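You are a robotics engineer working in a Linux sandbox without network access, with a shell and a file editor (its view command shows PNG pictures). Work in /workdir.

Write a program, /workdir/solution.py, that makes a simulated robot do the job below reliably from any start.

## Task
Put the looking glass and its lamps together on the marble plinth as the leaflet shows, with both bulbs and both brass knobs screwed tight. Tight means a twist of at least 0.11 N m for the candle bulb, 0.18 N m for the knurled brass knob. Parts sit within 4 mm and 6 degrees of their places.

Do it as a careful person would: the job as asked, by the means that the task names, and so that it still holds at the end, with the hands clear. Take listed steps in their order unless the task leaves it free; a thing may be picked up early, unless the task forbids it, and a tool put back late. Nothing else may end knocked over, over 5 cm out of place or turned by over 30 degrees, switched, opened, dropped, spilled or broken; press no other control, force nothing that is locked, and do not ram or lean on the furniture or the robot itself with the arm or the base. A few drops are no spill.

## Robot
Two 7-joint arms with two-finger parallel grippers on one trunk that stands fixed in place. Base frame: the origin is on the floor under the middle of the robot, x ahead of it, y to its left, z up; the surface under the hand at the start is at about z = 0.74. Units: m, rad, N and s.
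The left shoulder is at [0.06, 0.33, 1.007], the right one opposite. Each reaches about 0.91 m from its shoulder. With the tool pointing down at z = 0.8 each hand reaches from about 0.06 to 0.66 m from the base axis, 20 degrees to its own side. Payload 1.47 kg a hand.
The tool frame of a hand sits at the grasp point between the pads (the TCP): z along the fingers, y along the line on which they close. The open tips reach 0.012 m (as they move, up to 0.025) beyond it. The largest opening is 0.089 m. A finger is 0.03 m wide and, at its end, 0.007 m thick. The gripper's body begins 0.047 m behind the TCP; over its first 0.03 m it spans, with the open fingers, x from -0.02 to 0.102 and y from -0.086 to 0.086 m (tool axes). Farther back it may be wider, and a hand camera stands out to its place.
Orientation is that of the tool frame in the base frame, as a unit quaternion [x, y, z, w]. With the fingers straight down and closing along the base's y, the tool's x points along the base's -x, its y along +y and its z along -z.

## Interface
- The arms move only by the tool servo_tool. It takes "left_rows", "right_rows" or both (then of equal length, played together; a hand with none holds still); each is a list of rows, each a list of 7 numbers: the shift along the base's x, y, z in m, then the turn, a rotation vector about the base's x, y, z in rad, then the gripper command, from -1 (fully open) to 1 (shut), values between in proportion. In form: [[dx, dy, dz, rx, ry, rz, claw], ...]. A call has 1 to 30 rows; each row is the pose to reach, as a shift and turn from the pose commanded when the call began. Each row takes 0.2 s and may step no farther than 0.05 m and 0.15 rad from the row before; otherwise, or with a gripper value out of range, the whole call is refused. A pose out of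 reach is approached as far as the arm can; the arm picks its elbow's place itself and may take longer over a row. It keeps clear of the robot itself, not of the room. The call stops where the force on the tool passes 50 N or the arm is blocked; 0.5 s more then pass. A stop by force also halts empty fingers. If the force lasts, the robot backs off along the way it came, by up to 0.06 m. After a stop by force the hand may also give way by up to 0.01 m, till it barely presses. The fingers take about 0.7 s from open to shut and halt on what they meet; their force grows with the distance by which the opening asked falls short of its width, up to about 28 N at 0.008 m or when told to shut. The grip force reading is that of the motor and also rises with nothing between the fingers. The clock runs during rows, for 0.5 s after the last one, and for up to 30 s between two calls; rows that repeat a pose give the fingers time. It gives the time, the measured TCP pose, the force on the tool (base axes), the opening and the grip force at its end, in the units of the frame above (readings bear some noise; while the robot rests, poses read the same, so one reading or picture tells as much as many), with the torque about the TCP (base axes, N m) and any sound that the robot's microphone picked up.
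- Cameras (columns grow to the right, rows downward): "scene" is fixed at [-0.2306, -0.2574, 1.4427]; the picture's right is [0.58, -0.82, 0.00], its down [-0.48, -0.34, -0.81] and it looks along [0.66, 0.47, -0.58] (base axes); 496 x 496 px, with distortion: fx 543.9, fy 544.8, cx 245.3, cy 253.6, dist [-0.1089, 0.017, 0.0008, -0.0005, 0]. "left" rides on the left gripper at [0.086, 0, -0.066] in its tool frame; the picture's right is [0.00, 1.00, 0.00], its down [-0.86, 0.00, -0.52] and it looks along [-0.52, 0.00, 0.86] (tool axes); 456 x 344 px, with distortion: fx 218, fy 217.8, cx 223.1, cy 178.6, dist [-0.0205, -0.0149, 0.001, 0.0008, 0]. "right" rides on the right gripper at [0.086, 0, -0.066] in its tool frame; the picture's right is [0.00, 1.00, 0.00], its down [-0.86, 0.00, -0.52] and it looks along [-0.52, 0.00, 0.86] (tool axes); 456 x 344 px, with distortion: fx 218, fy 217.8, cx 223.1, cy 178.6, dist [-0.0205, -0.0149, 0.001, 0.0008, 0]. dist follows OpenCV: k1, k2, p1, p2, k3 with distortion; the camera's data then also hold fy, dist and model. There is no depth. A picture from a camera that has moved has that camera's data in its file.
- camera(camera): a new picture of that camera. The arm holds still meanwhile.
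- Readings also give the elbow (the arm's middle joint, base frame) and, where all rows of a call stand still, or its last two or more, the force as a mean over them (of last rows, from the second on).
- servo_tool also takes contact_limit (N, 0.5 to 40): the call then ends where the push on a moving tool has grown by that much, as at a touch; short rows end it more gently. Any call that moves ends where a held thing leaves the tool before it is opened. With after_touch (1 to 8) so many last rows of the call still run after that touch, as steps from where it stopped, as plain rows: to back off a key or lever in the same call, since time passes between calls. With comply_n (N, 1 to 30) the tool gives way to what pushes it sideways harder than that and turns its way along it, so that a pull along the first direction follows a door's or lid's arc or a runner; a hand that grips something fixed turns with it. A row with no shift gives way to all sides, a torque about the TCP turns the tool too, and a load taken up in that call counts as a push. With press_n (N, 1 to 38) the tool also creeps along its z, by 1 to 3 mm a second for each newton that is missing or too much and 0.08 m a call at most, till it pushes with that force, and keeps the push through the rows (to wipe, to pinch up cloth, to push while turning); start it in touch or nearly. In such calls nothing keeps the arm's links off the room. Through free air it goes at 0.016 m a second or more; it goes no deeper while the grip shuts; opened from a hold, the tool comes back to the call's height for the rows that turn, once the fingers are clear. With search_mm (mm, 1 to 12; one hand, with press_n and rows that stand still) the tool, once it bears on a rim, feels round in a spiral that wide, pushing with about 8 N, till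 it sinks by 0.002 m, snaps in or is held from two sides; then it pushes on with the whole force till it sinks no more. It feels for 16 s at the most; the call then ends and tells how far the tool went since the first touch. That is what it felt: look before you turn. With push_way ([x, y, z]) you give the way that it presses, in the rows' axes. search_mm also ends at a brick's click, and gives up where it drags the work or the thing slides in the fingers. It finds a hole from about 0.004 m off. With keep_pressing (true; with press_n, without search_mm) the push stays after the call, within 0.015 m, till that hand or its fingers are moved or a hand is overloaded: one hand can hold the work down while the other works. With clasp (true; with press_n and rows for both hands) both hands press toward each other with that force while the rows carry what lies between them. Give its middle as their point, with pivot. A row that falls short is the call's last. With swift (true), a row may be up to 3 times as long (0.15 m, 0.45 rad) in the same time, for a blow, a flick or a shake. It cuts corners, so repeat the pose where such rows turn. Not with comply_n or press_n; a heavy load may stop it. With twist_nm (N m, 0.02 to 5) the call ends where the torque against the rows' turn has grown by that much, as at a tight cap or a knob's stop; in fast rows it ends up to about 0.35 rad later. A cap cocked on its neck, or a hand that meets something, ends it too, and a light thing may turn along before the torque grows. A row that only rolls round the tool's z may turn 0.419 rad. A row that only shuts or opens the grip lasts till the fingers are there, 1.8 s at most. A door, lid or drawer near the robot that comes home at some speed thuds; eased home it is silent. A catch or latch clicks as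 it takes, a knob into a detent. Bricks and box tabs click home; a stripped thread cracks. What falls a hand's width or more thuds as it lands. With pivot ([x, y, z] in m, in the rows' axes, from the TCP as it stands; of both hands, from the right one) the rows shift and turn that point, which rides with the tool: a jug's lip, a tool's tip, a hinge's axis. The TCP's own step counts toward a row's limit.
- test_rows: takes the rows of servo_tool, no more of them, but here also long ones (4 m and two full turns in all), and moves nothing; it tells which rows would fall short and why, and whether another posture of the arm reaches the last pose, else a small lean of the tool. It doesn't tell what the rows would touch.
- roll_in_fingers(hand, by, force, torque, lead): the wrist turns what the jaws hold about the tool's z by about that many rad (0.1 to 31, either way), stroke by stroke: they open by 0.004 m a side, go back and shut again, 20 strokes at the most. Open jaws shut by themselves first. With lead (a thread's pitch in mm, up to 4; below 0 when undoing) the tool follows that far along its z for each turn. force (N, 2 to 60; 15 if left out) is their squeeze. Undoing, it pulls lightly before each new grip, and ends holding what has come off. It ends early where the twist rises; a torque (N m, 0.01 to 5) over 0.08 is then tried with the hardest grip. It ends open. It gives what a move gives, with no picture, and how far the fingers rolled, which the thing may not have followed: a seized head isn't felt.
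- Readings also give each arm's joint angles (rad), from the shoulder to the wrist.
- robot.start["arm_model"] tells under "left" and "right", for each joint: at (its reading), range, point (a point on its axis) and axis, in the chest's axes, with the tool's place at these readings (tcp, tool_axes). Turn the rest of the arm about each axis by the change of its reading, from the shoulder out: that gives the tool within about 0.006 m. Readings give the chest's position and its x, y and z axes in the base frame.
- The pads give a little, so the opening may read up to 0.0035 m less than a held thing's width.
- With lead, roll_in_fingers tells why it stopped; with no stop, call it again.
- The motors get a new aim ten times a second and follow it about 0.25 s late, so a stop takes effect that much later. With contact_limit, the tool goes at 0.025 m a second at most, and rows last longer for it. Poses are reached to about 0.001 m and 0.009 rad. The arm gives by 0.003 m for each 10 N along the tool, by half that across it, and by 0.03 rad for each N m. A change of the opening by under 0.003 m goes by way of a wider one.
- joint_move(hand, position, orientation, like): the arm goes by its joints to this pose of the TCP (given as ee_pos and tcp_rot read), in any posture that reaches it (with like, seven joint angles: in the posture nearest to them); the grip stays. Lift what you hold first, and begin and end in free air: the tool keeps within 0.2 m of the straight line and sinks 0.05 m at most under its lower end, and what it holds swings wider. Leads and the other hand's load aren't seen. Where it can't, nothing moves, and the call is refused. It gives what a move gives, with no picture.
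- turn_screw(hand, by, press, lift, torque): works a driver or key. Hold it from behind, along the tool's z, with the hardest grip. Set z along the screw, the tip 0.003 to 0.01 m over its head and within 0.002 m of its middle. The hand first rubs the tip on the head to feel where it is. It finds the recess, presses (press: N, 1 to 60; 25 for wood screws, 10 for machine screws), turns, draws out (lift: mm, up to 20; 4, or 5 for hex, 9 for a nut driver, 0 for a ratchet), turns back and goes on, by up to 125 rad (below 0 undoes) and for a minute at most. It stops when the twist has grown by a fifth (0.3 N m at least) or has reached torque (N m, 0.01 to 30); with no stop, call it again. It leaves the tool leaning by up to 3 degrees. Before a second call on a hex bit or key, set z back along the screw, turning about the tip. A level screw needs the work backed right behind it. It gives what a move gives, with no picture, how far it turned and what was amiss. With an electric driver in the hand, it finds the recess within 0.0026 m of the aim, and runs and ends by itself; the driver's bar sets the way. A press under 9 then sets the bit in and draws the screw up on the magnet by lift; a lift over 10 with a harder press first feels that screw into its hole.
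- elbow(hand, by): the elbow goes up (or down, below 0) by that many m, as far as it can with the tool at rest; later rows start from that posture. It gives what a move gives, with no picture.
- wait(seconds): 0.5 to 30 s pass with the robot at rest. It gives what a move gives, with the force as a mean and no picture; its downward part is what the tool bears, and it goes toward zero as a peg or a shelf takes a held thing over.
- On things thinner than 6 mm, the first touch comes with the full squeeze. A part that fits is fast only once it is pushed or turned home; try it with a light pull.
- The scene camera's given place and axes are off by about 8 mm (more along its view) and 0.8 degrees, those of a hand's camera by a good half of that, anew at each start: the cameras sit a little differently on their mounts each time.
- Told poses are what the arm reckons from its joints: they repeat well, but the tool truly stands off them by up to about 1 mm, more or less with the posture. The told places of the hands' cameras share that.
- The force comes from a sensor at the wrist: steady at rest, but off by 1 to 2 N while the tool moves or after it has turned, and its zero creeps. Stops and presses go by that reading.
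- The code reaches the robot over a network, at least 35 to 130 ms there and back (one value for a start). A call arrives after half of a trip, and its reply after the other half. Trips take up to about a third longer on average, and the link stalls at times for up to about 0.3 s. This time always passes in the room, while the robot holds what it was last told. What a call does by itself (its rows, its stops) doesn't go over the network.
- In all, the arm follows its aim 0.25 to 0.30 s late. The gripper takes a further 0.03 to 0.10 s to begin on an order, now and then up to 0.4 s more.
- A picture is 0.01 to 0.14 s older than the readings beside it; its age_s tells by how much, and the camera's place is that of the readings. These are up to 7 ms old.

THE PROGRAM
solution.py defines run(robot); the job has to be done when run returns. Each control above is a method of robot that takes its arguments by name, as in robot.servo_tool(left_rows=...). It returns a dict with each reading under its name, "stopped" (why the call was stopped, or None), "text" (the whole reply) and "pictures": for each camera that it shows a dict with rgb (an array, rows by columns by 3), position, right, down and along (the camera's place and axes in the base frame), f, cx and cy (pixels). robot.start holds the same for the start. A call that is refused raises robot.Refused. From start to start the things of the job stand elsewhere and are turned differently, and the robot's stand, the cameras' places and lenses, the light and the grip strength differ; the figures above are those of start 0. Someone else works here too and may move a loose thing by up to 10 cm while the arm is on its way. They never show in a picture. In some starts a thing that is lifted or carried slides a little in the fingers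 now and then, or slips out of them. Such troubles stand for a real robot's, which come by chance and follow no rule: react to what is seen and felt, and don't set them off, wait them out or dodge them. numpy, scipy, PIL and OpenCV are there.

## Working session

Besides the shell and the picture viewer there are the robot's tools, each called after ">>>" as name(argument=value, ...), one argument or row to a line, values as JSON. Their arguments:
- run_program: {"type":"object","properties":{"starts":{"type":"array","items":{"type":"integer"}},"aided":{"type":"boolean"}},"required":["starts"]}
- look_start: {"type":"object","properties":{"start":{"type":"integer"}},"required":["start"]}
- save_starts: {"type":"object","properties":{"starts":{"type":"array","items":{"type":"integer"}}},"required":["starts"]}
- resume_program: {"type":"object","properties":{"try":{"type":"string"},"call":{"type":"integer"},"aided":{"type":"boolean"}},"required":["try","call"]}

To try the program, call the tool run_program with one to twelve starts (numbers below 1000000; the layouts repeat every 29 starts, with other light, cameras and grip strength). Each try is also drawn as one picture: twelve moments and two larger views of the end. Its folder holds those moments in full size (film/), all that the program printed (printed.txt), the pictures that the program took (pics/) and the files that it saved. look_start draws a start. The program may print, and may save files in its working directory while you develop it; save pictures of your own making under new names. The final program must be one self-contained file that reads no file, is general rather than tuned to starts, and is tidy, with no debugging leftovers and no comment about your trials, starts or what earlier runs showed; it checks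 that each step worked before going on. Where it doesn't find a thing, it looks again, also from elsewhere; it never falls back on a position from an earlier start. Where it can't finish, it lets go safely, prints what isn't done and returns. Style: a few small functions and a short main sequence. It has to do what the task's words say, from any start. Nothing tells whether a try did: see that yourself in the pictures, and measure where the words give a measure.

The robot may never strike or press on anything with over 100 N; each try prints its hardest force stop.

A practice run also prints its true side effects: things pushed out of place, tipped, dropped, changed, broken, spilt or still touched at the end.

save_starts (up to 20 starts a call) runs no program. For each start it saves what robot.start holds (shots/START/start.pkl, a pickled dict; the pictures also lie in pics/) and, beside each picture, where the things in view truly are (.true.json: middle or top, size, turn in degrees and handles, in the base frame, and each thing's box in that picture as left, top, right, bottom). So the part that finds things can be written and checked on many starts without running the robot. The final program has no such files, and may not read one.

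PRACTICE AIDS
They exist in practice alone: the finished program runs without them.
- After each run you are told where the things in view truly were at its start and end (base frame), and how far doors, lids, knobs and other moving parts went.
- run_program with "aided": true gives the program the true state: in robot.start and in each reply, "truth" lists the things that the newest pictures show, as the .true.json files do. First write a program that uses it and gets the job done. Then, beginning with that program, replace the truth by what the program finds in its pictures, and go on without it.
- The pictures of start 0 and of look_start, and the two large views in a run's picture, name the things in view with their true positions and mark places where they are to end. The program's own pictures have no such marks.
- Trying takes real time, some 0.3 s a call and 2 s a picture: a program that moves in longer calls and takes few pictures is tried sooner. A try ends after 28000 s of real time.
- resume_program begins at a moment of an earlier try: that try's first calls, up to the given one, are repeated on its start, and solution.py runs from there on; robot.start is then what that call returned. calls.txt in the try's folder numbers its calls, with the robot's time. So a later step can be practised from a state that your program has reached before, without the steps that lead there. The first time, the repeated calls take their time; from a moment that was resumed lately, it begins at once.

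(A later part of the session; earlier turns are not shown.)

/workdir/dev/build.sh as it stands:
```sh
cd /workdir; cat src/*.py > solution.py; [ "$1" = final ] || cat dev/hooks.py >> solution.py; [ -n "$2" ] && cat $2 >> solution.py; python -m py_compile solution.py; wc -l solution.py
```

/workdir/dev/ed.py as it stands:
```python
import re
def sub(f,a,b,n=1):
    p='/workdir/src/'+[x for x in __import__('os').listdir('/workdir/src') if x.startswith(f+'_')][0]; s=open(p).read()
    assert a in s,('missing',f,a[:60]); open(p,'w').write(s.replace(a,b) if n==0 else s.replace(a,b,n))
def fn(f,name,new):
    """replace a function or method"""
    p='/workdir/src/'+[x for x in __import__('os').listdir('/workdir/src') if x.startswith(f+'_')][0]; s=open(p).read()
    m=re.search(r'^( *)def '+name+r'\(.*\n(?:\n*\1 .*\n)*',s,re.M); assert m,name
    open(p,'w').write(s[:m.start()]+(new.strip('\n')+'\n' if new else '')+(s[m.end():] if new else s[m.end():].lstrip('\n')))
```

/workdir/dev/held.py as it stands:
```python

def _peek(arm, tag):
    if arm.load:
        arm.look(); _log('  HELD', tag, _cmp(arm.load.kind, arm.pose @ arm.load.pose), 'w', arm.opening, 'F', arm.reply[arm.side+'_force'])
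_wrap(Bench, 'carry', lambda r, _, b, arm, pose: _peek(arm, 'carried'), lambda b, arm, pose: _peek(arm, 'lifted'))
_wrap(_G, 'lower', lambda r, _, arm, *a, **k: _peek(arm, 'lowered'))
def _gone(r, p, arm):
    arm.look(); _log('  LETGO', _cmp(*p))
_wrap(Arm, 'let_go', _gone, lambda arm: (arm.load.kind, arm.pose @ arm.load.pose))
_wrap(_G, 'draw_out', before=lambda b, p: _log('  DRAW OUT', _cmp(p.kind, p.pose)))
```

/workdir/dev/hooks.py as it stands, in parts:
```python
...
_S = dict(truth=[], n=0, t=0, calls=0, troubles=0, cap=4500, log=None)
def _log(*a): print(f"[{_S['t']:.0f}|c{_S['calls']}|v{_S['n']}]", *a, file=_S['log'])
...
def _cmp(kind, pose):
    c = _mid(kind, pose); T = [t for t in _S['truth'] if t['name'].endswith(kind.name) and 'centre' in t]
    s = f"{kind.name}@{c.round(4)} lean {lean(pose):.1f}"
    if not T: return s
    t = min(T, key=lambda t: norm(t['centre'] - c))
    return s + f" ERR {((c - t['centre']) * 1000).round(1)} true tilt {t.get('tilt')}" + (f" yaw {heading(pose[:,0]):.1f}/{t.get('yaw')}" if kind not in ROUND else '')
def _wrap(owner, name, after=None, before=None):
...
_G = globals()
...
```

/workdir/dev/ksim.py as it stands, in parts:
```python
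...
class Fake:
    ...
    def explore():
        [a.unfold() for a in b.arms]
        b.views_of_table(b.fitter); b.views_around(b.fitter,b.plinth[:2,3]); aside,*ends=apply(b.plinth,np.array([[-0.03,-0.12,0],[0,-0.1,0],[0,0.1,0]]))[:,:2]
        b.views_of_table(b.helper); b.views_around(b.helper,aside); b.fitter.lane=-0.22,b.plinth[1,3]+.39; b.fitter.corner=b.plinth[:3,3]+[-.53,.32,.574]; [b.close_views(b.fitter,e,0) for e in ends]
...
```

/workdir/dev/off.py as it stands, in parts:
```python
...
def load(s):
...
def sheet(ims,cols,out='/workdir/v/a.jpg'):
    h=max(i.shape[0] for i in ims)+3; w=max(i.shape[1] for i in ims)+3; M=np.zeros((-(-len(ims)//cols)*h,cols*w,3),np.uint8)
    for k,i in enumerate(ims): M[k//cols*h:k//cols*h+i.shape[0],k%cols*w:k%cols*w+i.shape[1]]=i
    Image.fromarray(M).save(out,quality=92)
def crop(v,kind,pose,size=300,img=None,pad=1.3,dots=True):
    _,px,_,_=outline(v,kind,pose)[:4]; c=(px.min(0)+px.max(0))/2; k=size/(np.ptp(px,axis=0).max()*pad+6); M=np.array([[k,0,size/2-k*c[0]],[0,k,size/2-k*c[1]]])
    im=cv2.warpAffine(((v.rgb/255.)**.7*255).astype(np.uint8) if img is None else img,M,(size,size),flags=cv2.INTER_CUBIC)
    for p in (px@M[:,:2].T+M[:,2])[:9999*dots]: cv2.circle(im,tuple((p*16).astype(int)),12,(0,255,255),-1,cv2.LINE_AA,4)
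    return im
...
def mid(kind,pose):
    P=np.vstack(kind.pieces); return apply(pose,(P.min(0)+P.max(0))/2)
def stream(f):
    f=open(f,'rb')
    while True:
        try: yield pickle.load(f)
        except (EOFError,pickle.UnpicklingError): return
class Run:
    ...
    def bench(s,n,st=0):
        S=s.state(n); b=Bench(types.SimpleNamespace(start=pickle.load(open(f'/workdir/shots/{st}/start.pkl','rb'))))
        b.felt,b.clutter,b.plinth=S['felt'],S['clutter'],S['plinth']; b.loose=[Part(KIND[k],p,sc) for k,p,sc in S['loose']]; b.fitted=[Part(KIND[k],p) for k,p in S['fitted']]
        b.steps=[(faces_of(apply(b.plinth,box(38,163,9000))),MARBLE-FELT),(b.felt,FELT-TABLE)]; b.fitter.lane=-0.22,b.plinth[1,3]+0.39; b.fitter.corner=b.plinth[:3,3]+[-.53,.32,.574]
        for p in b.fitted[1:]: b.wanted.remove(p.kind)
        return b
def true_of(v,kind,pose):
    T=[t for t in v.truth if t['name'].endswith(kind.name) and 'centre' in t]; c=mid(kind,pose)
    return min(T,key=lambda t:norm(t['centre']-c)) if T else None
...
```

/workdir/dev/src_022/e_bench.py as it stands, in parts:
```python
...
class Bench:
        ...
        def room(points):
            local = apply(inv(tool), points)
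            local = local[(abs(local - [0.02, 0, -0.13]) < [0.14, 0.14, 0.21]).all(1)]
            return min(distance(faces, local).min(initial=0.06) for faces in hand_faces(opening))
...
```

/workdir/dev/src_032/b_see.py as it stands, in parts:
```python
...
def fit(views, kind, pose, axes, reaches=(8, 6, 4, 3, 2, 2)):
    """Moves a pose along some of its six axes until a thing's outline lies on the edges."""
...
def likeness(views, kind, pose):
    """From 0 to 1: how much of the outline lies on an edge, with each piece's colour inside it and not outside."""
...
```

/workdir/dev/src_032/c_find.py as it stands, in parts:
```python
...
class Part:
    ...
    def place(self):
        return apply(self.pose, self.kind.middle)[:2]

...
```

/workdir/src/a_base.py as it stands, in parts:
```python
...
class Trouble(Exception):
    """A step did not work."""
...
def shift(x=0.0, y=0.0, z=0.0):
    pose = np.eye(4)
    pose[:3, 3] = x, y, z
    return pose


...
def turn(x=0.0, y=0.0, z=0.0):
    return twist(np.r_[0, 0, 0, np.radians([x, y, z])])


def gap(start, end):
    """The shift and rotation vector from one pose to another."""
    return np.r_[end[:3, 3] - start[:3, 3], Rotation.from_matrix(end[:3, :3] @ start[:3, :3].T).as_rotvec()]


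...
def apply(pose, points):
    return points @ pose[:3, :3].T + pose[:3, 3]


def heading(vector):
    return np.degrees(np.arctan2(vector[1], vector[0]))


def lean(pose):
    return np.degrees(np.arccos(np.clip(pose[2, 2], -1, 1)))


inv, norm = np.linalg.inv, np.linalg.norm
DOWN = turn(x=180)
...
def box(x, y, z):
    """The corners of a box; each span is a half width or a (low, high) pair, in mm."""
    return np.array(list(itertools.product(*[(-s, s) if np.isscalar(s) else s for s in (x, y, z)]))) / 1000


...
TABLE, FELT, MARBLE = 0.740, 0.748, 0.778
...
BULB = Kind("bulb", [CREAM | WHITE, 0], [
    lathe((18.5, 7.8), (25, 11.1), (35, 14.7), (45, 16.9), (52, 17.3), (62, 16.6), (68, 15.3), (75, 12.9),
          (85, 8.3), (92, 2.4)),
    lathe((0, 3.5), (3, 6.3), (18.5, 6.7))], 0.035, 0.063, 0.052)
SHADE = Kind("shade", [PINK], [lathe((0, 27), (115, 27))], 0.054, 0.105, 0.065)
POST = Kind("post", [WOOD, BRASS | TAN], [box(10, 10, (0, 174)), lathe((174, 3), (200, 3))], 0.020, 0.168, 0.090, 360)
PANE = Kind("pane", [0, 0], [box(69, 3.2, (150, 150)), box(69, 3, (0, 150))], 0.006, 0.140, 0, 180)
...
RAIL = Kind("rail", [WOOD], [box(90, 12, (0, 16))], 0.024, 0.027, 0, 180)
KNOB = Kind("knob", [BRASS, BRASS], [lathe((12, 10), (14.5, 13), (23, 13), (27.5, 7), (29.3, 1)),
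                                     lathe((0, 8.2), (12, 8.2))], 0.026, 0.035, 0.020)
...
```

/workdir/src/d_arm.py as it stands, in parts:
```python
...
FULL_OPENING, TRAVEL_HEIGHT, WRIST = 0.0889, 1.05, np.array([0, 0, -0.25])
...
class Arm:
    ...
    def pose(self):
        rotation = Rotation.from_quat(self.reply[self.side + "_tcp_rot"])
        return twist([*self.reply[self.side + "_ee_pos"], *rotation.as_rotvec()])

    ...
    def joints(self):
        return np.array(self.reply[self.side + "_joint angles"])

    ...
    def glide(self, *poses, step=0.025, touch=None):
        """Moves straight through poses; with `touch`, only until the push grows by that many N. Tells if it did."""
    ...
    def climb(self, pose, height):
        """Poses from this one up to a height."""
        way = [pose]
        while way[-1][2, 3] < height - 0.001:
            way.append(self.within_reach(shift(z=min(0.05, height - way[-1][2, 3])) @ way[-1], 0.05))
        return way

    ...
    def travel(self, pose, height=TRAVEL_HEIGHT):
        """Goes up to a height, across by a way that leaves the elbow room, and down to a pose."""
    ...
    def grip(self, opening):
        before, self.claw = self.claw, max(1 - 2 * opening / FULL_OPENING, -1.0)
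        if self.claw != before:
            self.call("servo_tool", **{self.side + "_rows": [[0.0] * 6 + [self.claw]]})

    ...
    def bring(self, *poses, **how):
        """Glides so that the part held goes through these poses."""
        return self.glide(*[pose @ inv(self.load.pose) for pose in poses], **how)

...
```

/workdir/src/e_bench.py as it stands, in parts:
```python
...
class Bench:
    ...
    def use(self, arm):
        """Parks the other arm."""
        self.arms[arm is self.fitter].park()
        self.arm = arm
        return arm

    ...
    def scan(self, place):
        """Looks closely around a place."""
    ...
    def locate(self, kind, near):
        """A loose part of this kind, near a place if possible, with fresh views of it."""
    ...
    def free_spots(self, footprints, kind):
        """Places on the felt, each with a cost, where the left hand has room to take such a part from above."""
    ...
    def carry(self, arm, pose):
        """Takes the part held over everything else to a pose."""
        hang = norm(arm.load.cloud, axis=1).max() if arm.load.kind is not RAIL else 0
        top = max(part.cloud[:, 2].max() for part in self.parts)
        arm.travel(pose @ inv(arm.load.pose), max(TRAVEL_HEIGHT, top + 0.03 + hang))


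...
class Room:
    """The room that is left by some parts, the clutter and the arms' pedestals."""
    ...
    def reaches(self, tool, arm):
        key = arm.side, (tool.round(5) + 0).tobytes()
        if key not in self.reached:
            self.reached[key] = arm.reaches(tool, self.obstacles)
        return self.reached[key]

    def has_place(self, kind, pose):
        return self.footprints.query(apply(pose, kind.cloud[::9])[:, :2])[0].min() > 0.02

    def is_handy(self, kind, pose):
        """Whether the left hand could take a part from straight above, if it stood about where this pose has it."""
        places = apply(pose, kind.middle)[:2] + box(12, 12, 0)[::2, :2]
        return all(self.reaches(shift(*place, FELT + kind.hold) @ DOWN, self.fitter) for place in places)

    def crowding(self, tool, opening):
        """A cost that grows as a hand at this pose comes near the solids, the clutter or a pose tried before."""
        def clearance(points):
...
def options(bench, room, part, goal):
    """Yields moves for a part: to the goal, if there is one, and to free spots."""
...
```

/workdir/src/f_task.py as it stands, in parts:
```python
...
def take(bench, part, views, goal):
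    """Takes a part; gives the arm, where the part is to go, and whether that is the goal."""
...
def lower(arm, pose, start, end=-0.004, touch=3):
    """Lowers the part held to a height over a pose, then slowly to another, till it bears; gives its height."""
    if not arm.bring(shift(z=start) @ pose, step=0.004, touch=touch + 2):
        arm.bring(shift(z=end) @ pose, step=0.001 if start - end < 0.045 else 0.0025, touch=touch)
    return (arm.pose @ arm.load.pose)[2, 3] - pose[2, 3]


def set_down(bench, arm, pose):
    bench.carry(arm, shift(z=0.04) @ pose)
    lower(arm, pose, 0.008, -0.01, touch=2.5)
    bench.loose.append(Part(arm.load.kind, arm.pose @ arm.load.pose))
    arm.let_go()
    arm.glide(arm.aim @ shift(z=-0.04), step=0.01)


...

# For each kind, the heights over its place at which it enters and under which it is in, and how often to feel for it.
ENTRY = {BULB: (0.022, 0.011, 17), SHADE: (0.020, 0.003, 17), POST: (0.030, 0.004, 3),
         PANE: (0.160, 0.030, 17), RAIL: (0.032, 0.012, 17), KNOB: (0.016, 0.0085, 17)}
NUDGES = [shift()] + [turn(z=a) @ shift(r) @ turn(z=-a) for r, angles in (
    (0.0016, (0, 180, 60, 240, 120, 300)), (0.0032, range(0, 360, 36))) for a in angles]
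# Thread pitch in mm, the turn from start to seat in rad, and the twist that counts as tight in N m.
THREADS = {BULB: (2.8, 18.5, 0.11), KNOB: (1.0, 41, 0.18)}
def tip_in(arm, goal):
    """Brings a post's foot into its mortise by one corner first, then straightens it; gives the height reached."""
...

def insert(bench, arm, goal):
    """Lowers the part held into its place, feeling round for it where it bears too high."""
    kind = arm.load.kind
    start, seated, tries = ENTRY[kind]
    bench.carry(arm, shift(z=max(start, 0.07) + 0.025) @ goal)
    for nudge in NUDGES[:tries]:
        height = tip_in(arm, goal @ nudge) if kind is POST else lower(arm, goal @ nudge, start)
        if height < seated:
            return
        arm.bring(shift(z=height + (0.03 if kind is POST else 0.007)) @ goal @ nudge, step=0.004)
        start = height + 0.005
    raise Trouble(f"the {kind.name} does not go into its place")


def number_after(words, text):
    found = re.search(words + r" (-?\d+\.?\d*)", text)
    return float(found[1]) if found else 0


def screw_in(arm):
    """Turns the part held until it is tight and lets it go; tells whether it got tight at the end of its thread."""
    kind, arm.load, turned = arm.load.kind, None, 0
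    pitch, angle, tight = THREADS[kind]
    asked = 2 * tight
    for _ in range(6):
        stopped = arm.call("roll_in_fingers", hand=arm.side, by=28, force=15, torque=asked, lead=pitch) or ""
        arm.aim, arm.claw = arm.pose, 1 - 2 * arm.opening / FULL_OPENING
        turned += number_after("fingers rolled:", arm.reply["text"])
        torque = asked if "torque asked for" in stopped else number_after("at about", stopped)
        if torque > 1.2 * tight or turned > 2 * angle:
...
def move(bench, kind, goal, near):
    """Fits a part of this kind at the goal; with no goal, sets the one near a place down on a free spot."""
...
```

```bash
cd /workdir
cat > dev/th.py <<'E'
import sys; sys.path.insert(0,'/workdir/dev')
from off import *
ims=[]
for st in (210,209,129,5,148,208):
    R=Run(33,st); print('==',st); last=None
    for i,l in enumerate(R.L):
        if l['load'] and l['load'][0]=='bulb':
            first=last is None or norm(last-l['load'][1])>0; k=0 if first else k+1; last=l['load'][1]
            if k>1: continue
            v=R[i]; kind=v.load.kind; p=v.tool@v.load.pose; up=abs(v.load.pose[1,:3]).argmax()
            q=fit([v],kind,p,[(up+1)%3,(up+2)%3,up+3],(10,8,6,4,3,2,2,2))
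            t=true_of(v,kind,p); T=v.tool[:3,:3].T
            print(i,'LC'[k],f'lean {lean(p):.0f} true', (T@(t['centre']-mid(kind,p))*1000).round(1),t['tilt'],'fit',(T@(mid(kind,q)-mid(kind,p))*1000).round(1),f'{np.degrees((T@gap(p,q)[3:])[1]):.1f}',f'like {likeness([v],kind,p):.2f}->{likeness([v],kind,q):.2f}')
            if st in (210,209): ims.append(crop(v,kind,q,260))
sheet(ims,6)
E
python dev/th.py; python - <<'E'
import sys; sys.path.insert(0,'/workdir/dev')
from off import *
for st in (210,209):
  R=Run(33,st); last=None
  for i,l in enumerate(R.L):
    for t in l['truth']:
        if 'plinth' in t['name'] and t!=last and (last is None or (t['centre'],t['yaw'])!=(last['centre'],last['yaw'])): print(st,i,t['centre'],t['yaw']); last=t
print([t for t in R.L[36]['truth'] if 'bulb' in t['name']])
E
```

```text
== 210
34 L lean 0 true [-0.1 -0.1 -0. ] 0 fit [ 0.2 -0.   0.4] -0.4 like 0.73->0.83
35 C lean 0 true [-0.  -0.3 -0.2] 0 fit [ 0.2 -0.   0.1] -0.7 like 0.73->0.84
44 L lean 0 true [0.  0.3 0.3] 0 fit [ 0.3 -0.   0.3] -1.4 like 0.35->0.40
45 C lean 0 true [-0.2  0.1 -0.2] 0 fit [ 1.4 -0.   0.1] -2.8 like 0.58->0.70
65 L lean 0 true [-0.2 -0.1  0.5] 0 fit [ 3.1  0.  -1.3] -4.8 like 0.31->0.51
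66 C lean 0 true [ 0.2 -0.1  0.3] 0 fit [-3.3 -0.   3.5] 0.7 like 0.48->0.63
75 L lean 0 true [ 0.  -0.2 -0.4] 0 fit [ 2.2  0.  -1.5] -3.0 like 0.41->0.42
76 C lean 0 true [-0.1  0.1 -0.1] 4 fit [-5.2 -0.   6.2] 0.9 like 0.39->0.43
== 209
34 L lean 0 true [-0.9 -2.1 -0.3] 0 fit [-1.6  0.   0.4] 0.7 like 0.26->0.35
35 C lean 0 true [ 1.4 -0.5 -0.6] 6 fit [-2.8  0.   0.8] 1.9 like 0.26->0.38
55 L lean 77 true [ 0.3  0.8 -0.6] 78 fit [-2.4 -0.   3.1] -9.4 like 0.44->0.60
56 C lean 0 true [ 0.3  0.8 -0.1] 1 fit [-2.1 -0.   3. ] -9.6 like 0.50->0.61
65 L lean 0 true [0.4 0.1 0.3] 0 fit [ 1.5 -0.   0.8] -0.6 like 0.19->0.48
66 C lean 0 true [ 2.4 -1.9  0.8] 0 fit [ 1.8 -0.   1.7] -1.6 like 0.24->0.71
== 129
34 L lean 0 true [ 1.4  0.5 -0.3] 0 fit [-1.7  0.   1.6] -0.6 like 0.49->0.53
35 C lean 0 true [ 2.2  0.4 -0.2] 0 fit [-0.8  0.   1. ] -1.4 like 0.50->0.72
44 L lean 0 true [-0.  -0.9 -0.3] 0 fit [ 1.2 -0.  -0.9] -1.3 like 0.22->0.23
45 C lean 0 true [ 0.4 -0.2 -0.5] 0 fit [ 1.6 -0.  -1.3] -2.3 like 0.41->0.44
55 L lean 0 true [-0.2  1.2 -0.5] 0 fit [-4. -0.  4.] 3.1 like 0.22->0.43
56 C lean 0 true [-1.3  0.6 -0.1] 1 fit [-0.6 -0.   1.7] -2.9 like 0.40->0.56
== 5
34 L lean 0 true [ 0.2 -0.   0.1] 0 fit [ 1.9 -0.  -0.8] -2.7 like 0.44->0.49
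35 C lean 0 true [ 0.6 -0.3  0.4] 0 fit [-9.8 -0.   5.8] 22.5 like 0.44->0.28
45 L lean 96 true [ 0.1 -0.2  0.2] 95 fit [-0.5 -0.  -0. ] -0.2 like 0.69->0.77
46 C lean 0 true [-0.4  0.3  0.6] 3 fit [-3.9 -0.   2.2] -1.8 like 0.56->0.64
59 L lean 96 true [ 0.4 -0.6  0.3] 95 fit [ 2.1  0.  -1.3] 2.0 like 0.66->0.68
60 C lean 0 true [ 0.8 -0.2  0.1] 1 fit [-0.8 -0.   0.2] -1.0 like 0.83->0.86
69 L lean 0 true [-0.  -0.7 -0.4] 0 fit [-2.7 -0.   3.7] 3.0 like 0.51->0.55
70 C lean 0 true [0.2 0.3 0.1] 0 fit [ 2.6  0.  -1.9] -2.5 like 0.41->0.41
== 148
34 L lean 0 true [0.6 0.  0.1] 0 fit [ 0.9  0.  -0.1] -1.9 like 0.62->0.64
35 C lean 0 true [ 0.2 -0.2  0.2] 0 fit [-2.3 -0.   1.2] 11.0 like 0.78->0.56
45 L lean 93 true [2.3 0.9 1.2] 95 fit [ 2.5 -0.  -3.2] 8.0 like 0.72->0.71
46 C lean 90 true [3.1 0.5 1.4] 92 fit [ 2.4 -0.  -2.6] 3.0 like 0.51->0.60
55 L lean 96 true [-0.1 -0.8  1. ] 95 fit [ 3.1 -0.  -2.7] 3.1 like 0.39->0.44
56 C lean 90 true [ 0.2 -0.5  0.2] 90 fit [ 1.3 -0.   1. ] 3.3 like 0.36->0.46
65 L lean 95 true [ 0.2 -0.3  1. ] 95 fit [ 1.  -0.  -0.5] 1.6 like 0.63->0.70
66 C lean 90 true [-0.1 -1.2  1.2] 90 fit [-5.3  0.   3.8] -1.5 like 0.35->0.48
75 L lean 95 true [ 0.7 -0.1  0.4] 95 fit [ 0.2 -0.   0.1] -0.1 like 0.77->0.79
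76 C lean 90 true [-4.   1.1 -0.1] 90 fit [-5.3  0.   1. ] -3.9 like 0.14->0.25
85 L lean 96 true [ 1.2 -0.   0.5] 95 fit [-1.9 -0.   1.7] -1.4 like 0.55->0.62
86 C lean 0 true [ 0.8 -0.2  0.3] 1 fit [-1.1 -0.   1.3] -0.7 like 0.74->0.86
95 L lean 0 true [-0.6  0.3  0.7] 0 fit [-0.6  0.   1.6] -1.9 like 0.51->0.58
96 C lean 0 true [0.5 0.  0.2] 0 fit [-3.5  0.   7.1] -3.2 like 0.57->0.47
== 208
34 L lean 0 true [-0.6 -0.   0. ] 0 fit [ 6.6  0.  -5.8] -15.2 like 0.30->0.23
35 C lean 0 true [0.7 0.  0.3] 0 fit [0.6 0.  0.9] -1.8 like 0.53->0.59
45 L lean 95 true [1.  0.2 0.3] 95 fit [-5.3  0.   0.6] -8.3 like 0.71->0.58
46 C lean 0 true [ 0.6  0.2 -0. ] 0 fit [-0.5 -0.   0.8] 0.4 like 0.78->0.79
55 L lean 0 true [-0.7 -0.4  0. ] 0 fit [-0.8 -0.   1.4] -0.8 like 0.55->0.73
56 C lean 0 true [ 0.3 -0.7  0.3] 0 fit [ 1.7  0.  -1.1] -3.0 like 0.37->0.40
210 0 [0.465, 0.118, 0.778] -90.0
210 81 [0.464, 0.118, 0.778] -90.0
209 0 [0.465, 0.218, 0.778] -90.0
[{'name': 'candle bulb', 'centre': [0.32, -0.199, 0.756], 'size': [0.035, 0.035, 0.092], 'yaw': 17.0, 'tilt': 78, 'foot_top_z': [0.722, 0.79]}, {'name': 'candle bulb', 'centre': [0.465, 0.083, 0.854], 'size': [0.035, 0.035, 0.092], 'yaw': -44.0, 'tilt': 6, 'foot_top_z': [0.805, 0.902]}]
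```

View /workdir/v/a.jpg

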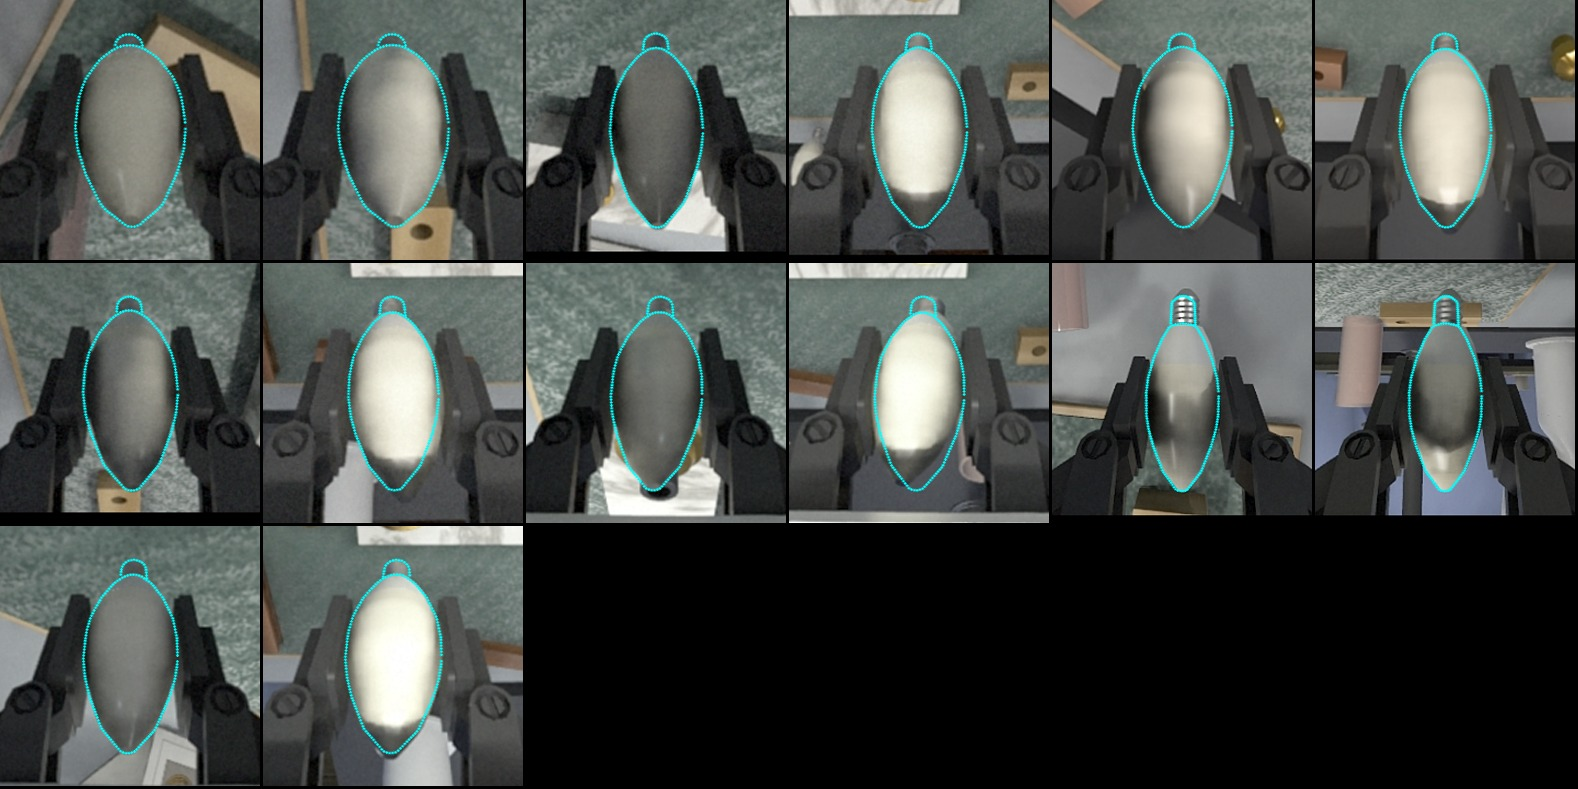

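```bash
cd /workdir; cat > dev/lows.py <<'E'
import glob,re,collections,sys
n=collections.Counter()
for f in sorted(glob.glob(sys.argv[1] if len(sys.argv)>1 else '/workdir/runs/0[23][0-9]_start*/log.txt')):
    if int(f.split('/')[-2][:3])<23: continue
    seq=None
    for l in open(f):
        if '  plan ' in l: fin='FINAL' in l
        m=re.search(r'approach +(\w+)@',l)
        if m and fin: kind=m[1]; seq=[]
        elif seq is not None and 'lower ->' in l: seq.append(round(float(l.split('->')[1].split()[0])))
        elif seq is not None and ('TROUBLE' in l or 'confirm' in l):
            if kind=='post': seq=seq[1::2]
            n[kind,min(len(seq),3),'TROUBLE' in l]+=1
            if len(seq)>(1 if kind=='post' else 2): print(f.split('/')[-2],kind,*seq,'FAIL' if 'TROUBLE' in l else '')
            seq=None
print(sorted(n.items()))
E
python dev/lows.py; grep -E "^13[0-3] |^22[1-4] " runs/033_start208/raw.txt | cut -c1-200
```

```text
023_start0 knob 10 10 6 
023_start0 knob 10 10 6 
023_start1 knob 9 10 5 
023_start9 knob 10 10 6 
024_start35 knob 10 10 6 
024_start42 shade 7 7 7 7 6 6 7 7 7 7 7 7 7 7 7 7 7 FAIL
024_start42 post 47 47 47 FAIL
024_start5 shade 4 4 5 4 5 5 4 5 9 14 14 13 14 14 13 10 4 FAIL
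024_start57 knob 10 10 10 6 
025_start60 knob 10 10 10 11 7 
025_start66 bulb 17 17 17 18 12 17 14 18 18 18 18 18 18 15 8 
025_start66 bulb 12 12 12 12 12 12 12 12 12 12 13 13 12 12 9 
025_start66 shade 36 36 36 36 36 36 27 27 27 27 27 28 28 27 27 27 27 FAIL
025_start66 shade 25 25 25 25 25 25 25 25 26 25 25 25 25 25 25 25 25 FAIL
025_start69 knob 10 10 7 
025_start72 bulb 13 13 13 7 
025_start72 shade 7 7 7 7 7 7 7 7 7 7 7 7 7 7 7 11 7 FAIL
025_start72 shade 5 5 5 5 5 5 5 5 5 5 5 5 5 5 11 14 13 FAIL
025_start72 knob 10 10 6 
025_start74 rail 26 26 0 
026_start108 bulb 16 16 14 16 10 
026_start108 bulb 13 16 16 12 16 12 16 16 14 8 
026_start108 knob 11 11 11 6 
026_start108 knob 10 10 6 
026_start110 bulb 13 14 8 
026_start110 knob 10 10 6 
026_start88 knob 10 10 6 
026_start92 knob 10 10 6 
026_start93 knob 10 10 6 
030_start109 bulb 17 17 17 14 17 13 17 18 17 13 9 
030_start112 bulb 12 13 14 9 
030_start112 pane 152 152 152 0 
030_start112 knob 10 10 6 
030_start113 bulb 17 17 17 17 17 17 15 17 17 17 17 17 17 17 12 10 
030_start113 bulb 17 17 17 17 17 14 17 17 17 13 10 
030_start115 post 26 27 49 FAIL
030_start115 knob 12 12 12 12 12 12 12 9 12 12 12 12 12 12 12 12 9 FAIL
030_start119 knob 10 10 7 
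030_start129 bulb 16 16 16 16 13 16 14 16 16 17 16 16 16 16 8 
030_start129 bulb 17 16 19 20 15 20 12 18 20 20 20 20 20 20 17 12 12 FAIL
030_start129 shade 9 9 9 9 9 9 9 9 9 9 9 9 9 9 15 15 18 FAIL
030_start129 post 5 4 5 FAIL
030_start139 bulb 13 16 14 7 
030_start139 shade 3 3 3 
031_start141 bulb 14 16 16 18 18 14 18 18 18 16 14 10 
031_start146 post 27 26 27 FAIL
031_start148 bulb 17 18 18 14 18 14 17 18 17 10 
031_start148 knob 10 10 6 
031_start153 knob 10 10 6 
031_start154 knob 11 12 8 
033_start209 bulb 16 16 16 16 16 14 16 16 16 12 9 
033_start209 bulb 15 17 8 
033_start210 bulb 14 14 15 17 8 
[(('bulb', 1, False), 125), (('bulb', 3, False), 17), (('bulb', 3, True), 1), (('knob', 0, True), 2), (('knob', 1, False), 98), (('knob', 3, False), 20), (('knob', 3, True), 1), (('pane', 0, True), 23), (('pane', 1, False), 61), (('pane', 2, False), 1), (('pane', 3, False), 1), (('post', 1, False), 129), (('post', 3, True), 4), (('rail', 1, False), 60), (('rail', 3, False), 1), (('shade', 1, False), 129), (('shade', 3, False), 1), (('shade', 3, True), 7)]
130 servo_tool left 217.0 [0.5151, 0.0339, 0.9498] F [0.7, -6.5, 0.6] M [0.98, 0.14, -0.03] w 0.0345 27.6 q [0.606, 0.257, -0.031, 1.77, 0.007, 1.115, 2.14] el [0.1639, 0.2602, 1.2769] 
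133 servo_tool left 222.6 [0.5143, 0.0339, 0.8763] F [-0.2, 0.1, 0.0] M [-0.01, -0.03, 0.01] w 0.0345 28.1 q [0.604, 0.335, -0.03, 1.878, 0.01, 0.929, 2.14] el [0.181, 0.2479, 1.266] 
221 servo_tool left 445.4 [0.5144, 0.3024, 0.9493] F [0.8, -8.4, 1.4] M [1.26, 0.16, -0.04] w 0.0345 28.0 q [0.18, -0.028, -0.119, 2.124, -0.002, 1.045, 0.325] el [0.1048, 0.328, 1.301] 
224 servo_tool left 451.0 [0.5146, 0.3023, 0.8763] F [-0.2, -0.2, -0.2] M [0.02, -0.03, 0.01] w 0.0345 28.2 q [0.176, 0.073, -0.117, 2.232, 0.014, 0.838, 0.312] el [0.1329, 0.3232, 1.2948] 
```

```bash
cd /workdir && python - <<'E'
import sys; sys.path.insert(0,'/workdir/dev')
from off import *
import os
for d in sorted(glob.glob('runs/02[56]_*')+glob.glob('runs/03[013]_*')):
    if not os.path.exists(d+'/views.pkl'): continue
    P=[(i,np.array(t['centre']),t['yaw']) for i,l in enumerate(stream(d+'/views.pkl')) for t in l['truth'] if 'plinth' in t['name']]
    m=max(P,key=lambda p:norm(p[1]-P[0][1])+abs(p[2]-P[0][2])/1000)
    if norm(m[1]-P[0][1])>0.0012 or m[2]!=P[0][2]: print(d[5:],m[0],(m[1]-P[0][1])*1000,m[2]-P[0][2])
E
grep -h "plan " runs/033_start148/log.txt runs/031_start148/log.txt | head -16 | cut -c1-130
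```

```text
026_start105 42 [-1.  1.  0.] 0.0
030_start90 152 [ 14. -78.   0.] -6.0
[168|c110|v32]   plan left pick [0.695 0.153] yaw 90 tilt 0 c 2.9 -> [0.615 0.034 0.791] lean 0 FINAL 
[321|c155|v43]   plan right pick [ 0.746 -0.105] yaw 16 tilt 15 c 9.1 -> [0.422 0.242 0.765] lean 90  
[385|c199|v53]   plan left pick [0.468 0.268] yaw -151 tilt 15 c 0.2 -> [0.478 0.272 0.765] lean 90  
[458|c243|v63]   plan left pick [0.451 0.32 ] yaw 121 tilt 0 c 0.2 -> [0.395 0.32  0.765] lean 90  
[520|c287|v73]   plan left pick [0.451 0.32 ] yaw -3 tilt 15 c 1.3 -> [0.489 0.281 0.765] lean 90  
[584|c331|v83]   plan left pick [0.45 0.32] yaw 139 tilt 30 c 0.5 -> [0.47  0.27  0.748] lean 0  
[652|c377|v93]   plan left pick [0.471 0.271] yaw -105 tilt 0 c 0.2 -> [0.615 0.302 0.791] lean 0 FINAL 
[187|c110|v32]   plan left pick [0.695 0.153] yaw 90 tilt 0 c 2.9 -> [0.615 0.034 0.791] lean 0 FINAL 
[342|c149|v40]   plan right pick [ 0.746 -0.104] yaw 13 tilt 15 c 8.6 -> [0.422 0.242 0.765] lean 90  
[404|c185|v46]   plan left pick [0.468 0.268] yaw 30 tilt 0 c 0.3 -> [0.395 0.32  0.765] lean 90  
[471|c221|v52]   plan left pick [0.451 0.32 ] yaw -0 tilt 15 c 1.3 -> [0.478 0.272 0.765] lean 90  
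[533|c257|v58]   plan left pick [0.451 0.318] yaw -57 tilt 0 c 0.2 -> [0.411 0.281 0.765] lean 90  
[593|c293|v64]   plan left pick [0.453 0.323] yaw 44 tilt 30 c 1.0 -> [0.47  0.27  0.748] lean 0  
[691|c346|v74]   plan left pick [0.452 0.244] yaw -151 tilt 30 c 1.3 -> [0.45  0.32  0.748] lean 0  
[769|c383|v80]   plan left pick [0.451 0.32 ] yaw -75 tilt 0 c 0.1 -> [0.615 0.302 0.791] lean 0 FINAL 
[1016|c452|v88]   plan left pick [ 0.617 -0.112] yaw 0 tilt 12 c 0.1 -> [0.45  0.32  0.748] lean 0  
```

```bash
cd /workdir && cat > dev/tp.py <<'E'
import sys; sys.path.insert(0,'/workdir/dev')
from off import *
R=Run(33,148)
for n in (53,63,73,83):
    b=R.bench(n,3); part=[p for p in b.loose if p.kind is BULB][0]; room=Room(b,[o for o in b.parts if o is not part])
    if n==53: print([(round(c,1),s[:2].round(2)) for c,s in b.free_spots(room.footprints,BULB)]); print([(p.kind.name,p.place.round(2)) for p in b.loose])
    best={}
    for way in sorted(options(b,room,part,None),key=lambda o:o.cost):
        k=round(lean(way.target))
        if way.cost>best.get(k,(30,))[0]: continue
        for arm in b.arms:
            if room.reaches(way.grasp,arm) and room.has_place(BULB,way.target):
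                total=way.cost+room.crowding(way.release,BULB.gape)
                if total<best.get(k,(30,))[0] and room.is_handy(BULB,way.target) and room.reaches(way.release,arm):
                    best[k]=(round(total,1),round(way.cost,1),arm.side,way.target[:2,3].round(2),round(lean(way.release@DOWN)),round(heading(way.release[:,2])))
    print(n,best)
E
time python dev/tp.py
```

```text
[(np.float64(0.1), array([0.45, 0.32])), (np.float64(0.3), array([0.47, 0.27])), (np.float64(0.5), array([0.48, 0.36])), (np.float64(1.0), array([0.44, 0.08])), (np.float64(1.8), array([ 0.44, -0.01])), (np.float64(2.0), array([0.44, 0.39])), (np.float64(2.6), array([0.47, 0.22]))]
[('bulb', array([0.47, 0.27])), ('shade', array([ 0.51, -0.3 ])), ('shade', array([ 0.62, -0.11])), ('post', array([0.51, 0.45])), ('post', array([0.51, 0.52])), ('pane', array([0.68, 0.45])), ('rail', array([0.46, 0.16])), ('knob', array([0.49, 0.03])), ('knob', array([ 0.5 , -0.11]))]
53 {90: (np.float64(9.6), np.float64(9.4), 'left', array([0.4 , 0.33]), 19, -15)}
63 {90: (np.float64(9.5), np.float64(9.3), 'left', array([0.4 , 0.35]), 4, -30)}
73 {90: (np.float64(9.5), np.float64(9.3), 'left', array([0.4 , 0.33]), 4, -15), 0: (np.float64(28.4), np.float64(28.2), 'left', array([0.47, 0.27]), 64, 60)}
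83 {0: (np.float64(6.0), np.float64(5.8), 'left', array([0.47, 0.27]), 65, 60), 90: (np.float64(9.5), np.float64(9.3), 'left', array([0.4 , 0.35]), 5, -30)}
real	0m27.746s
user	0m27.875s
sys	0m0.060s
```

```bash
cd /workdir && python - <<'E'
import sys; sys.path.insert(0,'dev')
from ed import *
sub('f','''# For each kind, the heights over its place at which it enters and under which it is in, and how often to feel for it.
ENTRY = {BULB: (0.022, 0.011, 17), SHADE: (0.020, 0.003, 17), POST: (0.030, 0.004, 3),
         PANE: (0.160, 0.030, 17), RAIL: (0.032, 0.012, 17), KNOB: (0.016, 0.0085, 17)}
NUDGES = [shift()] + [turn(z=a) @ shift(r) @ turn(z=-a) for r, angles in (
    (0.0016, (0, 180, 60, 240, 120, 300)), (0.0032, range(0, 360, 36))) for a in angles]
''','''# For each kind, the heights over its place at which it enters and under which it is in, and how many nudges to try.
ENTRY = {BULB: (0.022, 0.011, 28), SHADE: (0.020, 0.003, 16), POST: (0.030, 0.004, 2),
         PANE: (0.160, 0.030, 16), RAIL: (0.032, 0.012, 16), KNOB: (0.016, 0.0085, 16)}
NUDGES = [turn(z=a) @ shift(r) @ turn(z=-a) for r, angles in (
    (0.0016, (0, 180, 60, 240, 120, 300)), (0.0032, range(0, 360, 36)), (0.006, range(0, 360, 30))) for a in angles]
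''')
fn('f','insert','''
def insert(bench, arm, goal):
    """Lowers the part held into its place; while it bears too high, feels round the spot where it sank deepest."""
    kind = arm.load.kind
    start, seated, tries = ENTRY[kind]
    bench.carry(arm, shift(z=max(start, 0.07) + 0.025) @ goal)
    spots, lowest = [goal], np.inf
    while spots:
        spot = spots.pop(0)
        height = tip_in(arm, spot) if kind is POST else lower(arm, spot, start)
        if height < seated:
            return
        if height < lowest - 0.0015:
            spots, lowest = [spot @ nudge for nudge in NUDGES[:tries]], height
        arm.bring(shift(z=height + (0.03 if kind is POST else 0.007)) @ spot, step=0.004)
        start = height + 0.005
    raise Trouble(f"the {kind.name} does not go into its place")


def centre_grip(arm, goal):
    """Where a bulb rests in its socket but sits askew in the fingers, grips it anew from two sides."""
    askew = gap(arm.aim @ arm.load.pose, goal)[:2]
    if norm(askew) > 0.002:
        tool = shift(*askew) @ arm.aim
        for yaw in 0, np.copysign(90, arm.joints[6]):
            arm.grip(BULB.width + 0.005)
            arm.glide(tool @ turn(z=yaw))
            arm.grip(0)
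''')
sub('f','''    insert(bench, arm, goal)
''','''    insert(bench, arm, goal)
    if kind is BULB:
        centre_grip(arm, goal)
''')
fn('e','is_handy','''
    def is_handy(self, kind, pose):
        """Whether the left hand could take a part near this pose from above, leaning toward its top if it lies."""
        slant = turn(z=heading(pose[:, 2])) @ turn(y=30) if 45 < lean(pose) < 135 else shift(z=kind.hold)
        places = apply(pose, kind.middle)[:2] + box(12, 12, 0)[::2, :2]
        return all(self.reaches(shift(*place, FELT) @ slant @ DOWN, self.fitter) for place in places)
''')
E
cat > dev/wedge.py <<'E'

_wrap(_G, 'draw_out', before=lambda b, p: _log('  DRAW OUT', _cmp(p.kind, p.pose)))
def _wedge(b, kind):
    part = max((p for p in b.loose if p.kind is kind), key=lambda p: np.sin(np.radians(lean(p.pose))))
    part, views = b.locate(kind, part.place)
    keep = set_downs, Room.has_place, Room.is_handy
    def fake(kind, pose, offset, spots):
        tilt = 0 if kind is RAIL else 92
        rest = shift(z=-apply(turn(y=tilt), kind.points)[:, 2].min()) @ turn(y=tilt)
        rest = shift(*-apply(rest, kind.middle)[:2]) @ rest
        for yaw, y in itertools.product((90, -90), (0, -.03, .03, -.06, .06)):
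            yield 0, b.plinth @ shift(-0.07 - kind.width / 2, y, FELT - MARBLE) @ turn(z=yaw) @ rest
    _G['set_downs'] = fake; Room.is_handy = lambda *a: True
    arm, target, _ = take(b, part, views, None)
    _G['set_downs'], Room.has_place, Room.is_handy = keep
    set_down(b, arm, target)
    part = b.loose[-1]; arm = b.use(b.fitter)
    tool = shift(*part.place, FELT + 0.025 + max(0.004, kind.width / 2 - 0.007)) @ shift(-kind.width / 2 - 0.018) @ turn(z=90) @ DOWN
    arm.glide(*arm.climb(arm.aim, TRAVEL_HEIGHT)); arm.grip(0); arm.travel(shift(z=0.04) @ tool); arm.glide(tool, step=0.004, touch=5)
    arm.glide(shift(0.034) @ tool, step=0.001, touch=5); arm.glide(shift(-0.005) @ arm.aim, shift(-0.005, 0, 0.06) @ arm.aim)
    _log('WEDGED', kind.name); b.scan(part.place)
    move(b, kind, None, part.place); _log('FREED', kind.name)
def assemble(b):
    _S['bench'] = b; b.explore()
    lying = {p.kind for p in b.loose if 45 < lean(p.pose) < 135} - {POST}
    try:
        for kind in sorted(lying, key=lambda k: k.name) or [POST, RAIL]: _wedge(b, kind)
    except Exception: _log('Error', _tb.format_exc())
E
sed -n 1,200p dev/ksim.py | head -60; (timeout 560 python dev/ksim.py "[3,6]" > /tmp/k1.txt 2>&1 & timeout 560 python dev/ksim.py "[21,25]" > /tmp/k2.txt 2>&1; wait); tail -n 12 /tmp/k1.txt /tmp/k2.txt | cut -c1-400
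```

```text
# kinematic simulation of the whole job with mocked vision; reports clearances
import off,tsim,tk3,io,contextlib,traceback
from off import *
from tk import servo
PAR=np.array([-0.4723, 0.3237, 0.0747, 0.0642, 0.0631, 0.0364])
class Fake:
    class Refused(Exception): pass
    def __init__(s,st): s.st=st; s.start=pickle.load(open(f'/workdir/shots/{st}/start.pkl','rb')); s.R={k:v for k,v in s.start.items() if k!='pictures'}; s.worst={}; s.calls=0; s.out=[]
    def note(s,key,v,q):
        if v<s.worst.get(key,(9,))[0]: s.worst[key]=v,'/'.join(f.name for f in traceback.extract_stack() if f.filename=='src' and f.name not in('run','call','travel','move','take','close_views'))+':'+s.kind,q[:6].round(2)
    def put(s,h,q):
        arm=s.b.arms[h=='right']; T,_,pv=arm.forward(q); s.R[h+'_ee_pos']=T[:3,3]; s.R[h+'_tcp_rot']=Rotation.from_matrix(T[:3,:3]).as_quat(); s.R[h+'_joint angles']=q
        if h=='left':
            c=tk3.clr(tk3.frame(q,s.st)[None],PAR)[0]
            if s.calls>2 or c<s.c0-0.002: s.note('rail',c,q); s.note('rail'+sys._getframe(1).f_code.co_name[0],c,q)
            s.note('wall',tk3.BOARD[s.st%29][1]+.63-max(pv[5][1]+.13,apply(T,hand(.089).points)[:,1].max()),q)
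        s.note('limit',min((q-arm.limits[:,0]).min(),(arm.limits[:,1]-q).min())+.06,q); return T
    def reply(s): s.calls+=1; return dict(s.R,stopped=None)
    def wait(s,**k): return s.reply()
    def servo_tool(s,left_rows=None,right_rows=None,**k):
        h='left' if left_rows else 'right'; arm=s.b.arms[h=='right']; q=np.array(s.R[h+'_joint angles']); T=arm.forward(q)[0]; rows=left_rows or right_rows; last=np.zeros(6)
        for i,r in enumerate(rows):
            if i<len(rows)-1 and norm(r[:6]-last)<0.02: continue
            last=np.array(r[:6]); g=moved(T,last); q2=servo(arm,q,g); s.note('jerk',1-abs(q2-q).max(),q); q=q2; s.note('miss',-norm(gap(s.put(h,q),g)),q)
            if sys._getframe(3).f_code.co_name in('travel','approach') and 'contact_limit' not in k:
                O=np.vstack([p.cloud for p in s.b.loose+s.b.fitted]); O=apply(inv(g),O[O[:,2]>g[2,3]-.1]); s.note('graze',off.hand(round(arm.opening,3)).distance(O[norm(O,axis=1)<.3]).min(initial=1),q)
        s.R[h+'_gripper_width']=s.width if rows[-1][6]==1 else (1-rows[-1][6])/2*FULL_OPENING; return s.reply()
    def joint_move(s,hand,position,orientation,like):
        q=np.array(s.R[hand+'_joint angles']); arm=s.b.arms[hand=='right']; O=np.vstack([p.cloud for p in s.b.loose+s.b.fitted]+[s.b.clutter]); tree=KDTree(O[O[:,2]>.8])
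        P=np.r_[off.hand(.06).points,arm.load.cloud[::5] if arm.load else np.zeros((0,3))]
        for t in np.linspace(0,1,int(abs(like-q).max()/.12)+2)[1:]:
            T=s.put(hand,q+(like-q)*t); s.note('things',tree.query(apply(T,P))[0].min(),q)
        return s.reply()
def sim(st,seed=None):
    F=Fake(st); b=F.b=tsim.bench_of(st%29); b.arms=b.fitter,b.helper=Arm(F,'left'),Arm(F,'right'); F.kind=''; F.c0=tk3.clr(tk3.frame(b.fitter.joints,st)[None],PAR)[0]; rng=np.random.default_rng(seed)
    if seed is not None:
        for p in b.loose:
            for _ in range(20*(rng.random()<.4 and p.kind is not PANE)):
                P=moved(p.pose,[*turn(z=rng.uniform(0,360))[:2,0]*rng.uniform(.04,.1),0,0,0,0]); P=shift(*p.place)@turn(z=rng.uniform(-25,25))@shift(*-p.place)@P; c=apply(P,p.kind.cloud)
                if KDTree(np.vstack([o.cloud for o in b.loose+b.fitted if o is not p]+[b.clutter])[:,:2]).query(c[:,:2])[0].min()>.02 and distance(b.felt,c).max()<0.01: p.pose=P; break
    def explore():
        [a.unfold() for a in b.arms]
        b.views_of_table(b.fitter); b.views_around(b.fitter,b.plinth[:2,3]); aside,*ends=apply(b.plinth,np.array([[-0.03,-0.12,0],[0,-0.1,0],[0,0.1,0]]))[:,:2]
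        b.views_of_table(b.helper); b.views_around(b.helper,aside); b.fitter.lane=-0.22,b.plinth[1,3]+.39; b.fitter.corner=b.plinth[:3,3]+[-.53,.32,.574]; [b.close_views(b.fitter,e,0) for e in ends]
    if seed is not None: b.free_spots=lambda *a:[(c+rng.uniform(0,2),p) for c,p in Bench.free_spots(b,*a)]
    b.explore=explore; b.notice=lambda *a:None
    def plan_(bench,room,part,goal):
        F.width,F.kind=part.kind.width,part.kind.name; r=plan(bench,room,part,None if seed is not None and part.kind is not PANE and rng.random()<.4 else goal); c=room.crowding(r[1].grasp,part.kind.width+SLACK)
        F.out.append(('c' if goal is None else '')+part.kind.name[:2]+r[0].side[0].upper()+('t' if lean(part.pose)<12 and lean(r[1].grasp@DOWN)>5 else '')+(f'({c:.0f})' if c>2.5 else '')+'.'*r[1].final); return r
    def screw(arm): arm.let_go(); return True
    def lower_(arm,pose,start,*a,**k): arm.bring(pose); return 0
    vars(off).update(votes=lambda *a:(),Bench=lambda r:b,plan=plan_,best_part=lambda *a:Part(a[2],a[5][0]),likeness=lambda *a:1,fit=lambda v,k,p,*a:p,face_groove=lambda *a:None,screw_in=screw,lower=lower_); Arm.look=lambda s:None
    with contextlib.redirect_stdout(io.StringIO()) as o: off.run(F)
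    LIM=dict(rail=-1,rails=.022,railj=.022,wall=.02,limit=0.0,jerk=.45,miss=-.002,things=.012,graze=.005)
    print(st,f'calls {F.calls} rail {F.worst.get("rail",[0])[0]*1000:.0f}',*[x for x in F.out if (seed is None or '(' in x) and (len(x)!=4 or x[-1]!='.')],*[l for l in o.getvalue().split('\n') if l and 'together' not in l][:3])
    for k,(v,w,q) in F.worst.items():
        if v<LIM[k]: print(f'    {k} {v:.3f} {w} {q}')
    sys.stdout.flush()
if __name__=='__main__':
    for st in eval(sys.argv[1]): sim(st,int(sys.argv[2])+st if len(sys.argv)>2 else None)
==> /tmp/k1.txt <==
3 calls 445 rail 34 buR buL shR shR poL poL
6 calls 467 rail 89 buR(3) shL poL poL raR knL(4) knR knLt

==> /tmp/k2.txt <==
21 calls 377 rail 33 buL(3) poL poL raLt
25 calls 410 rail 33 shR poL poL knR(4) knL
```

```bash
cd /workdir && sh dev/build.sh dev dev/wedge.py
```

```text
1392 solution.py
```

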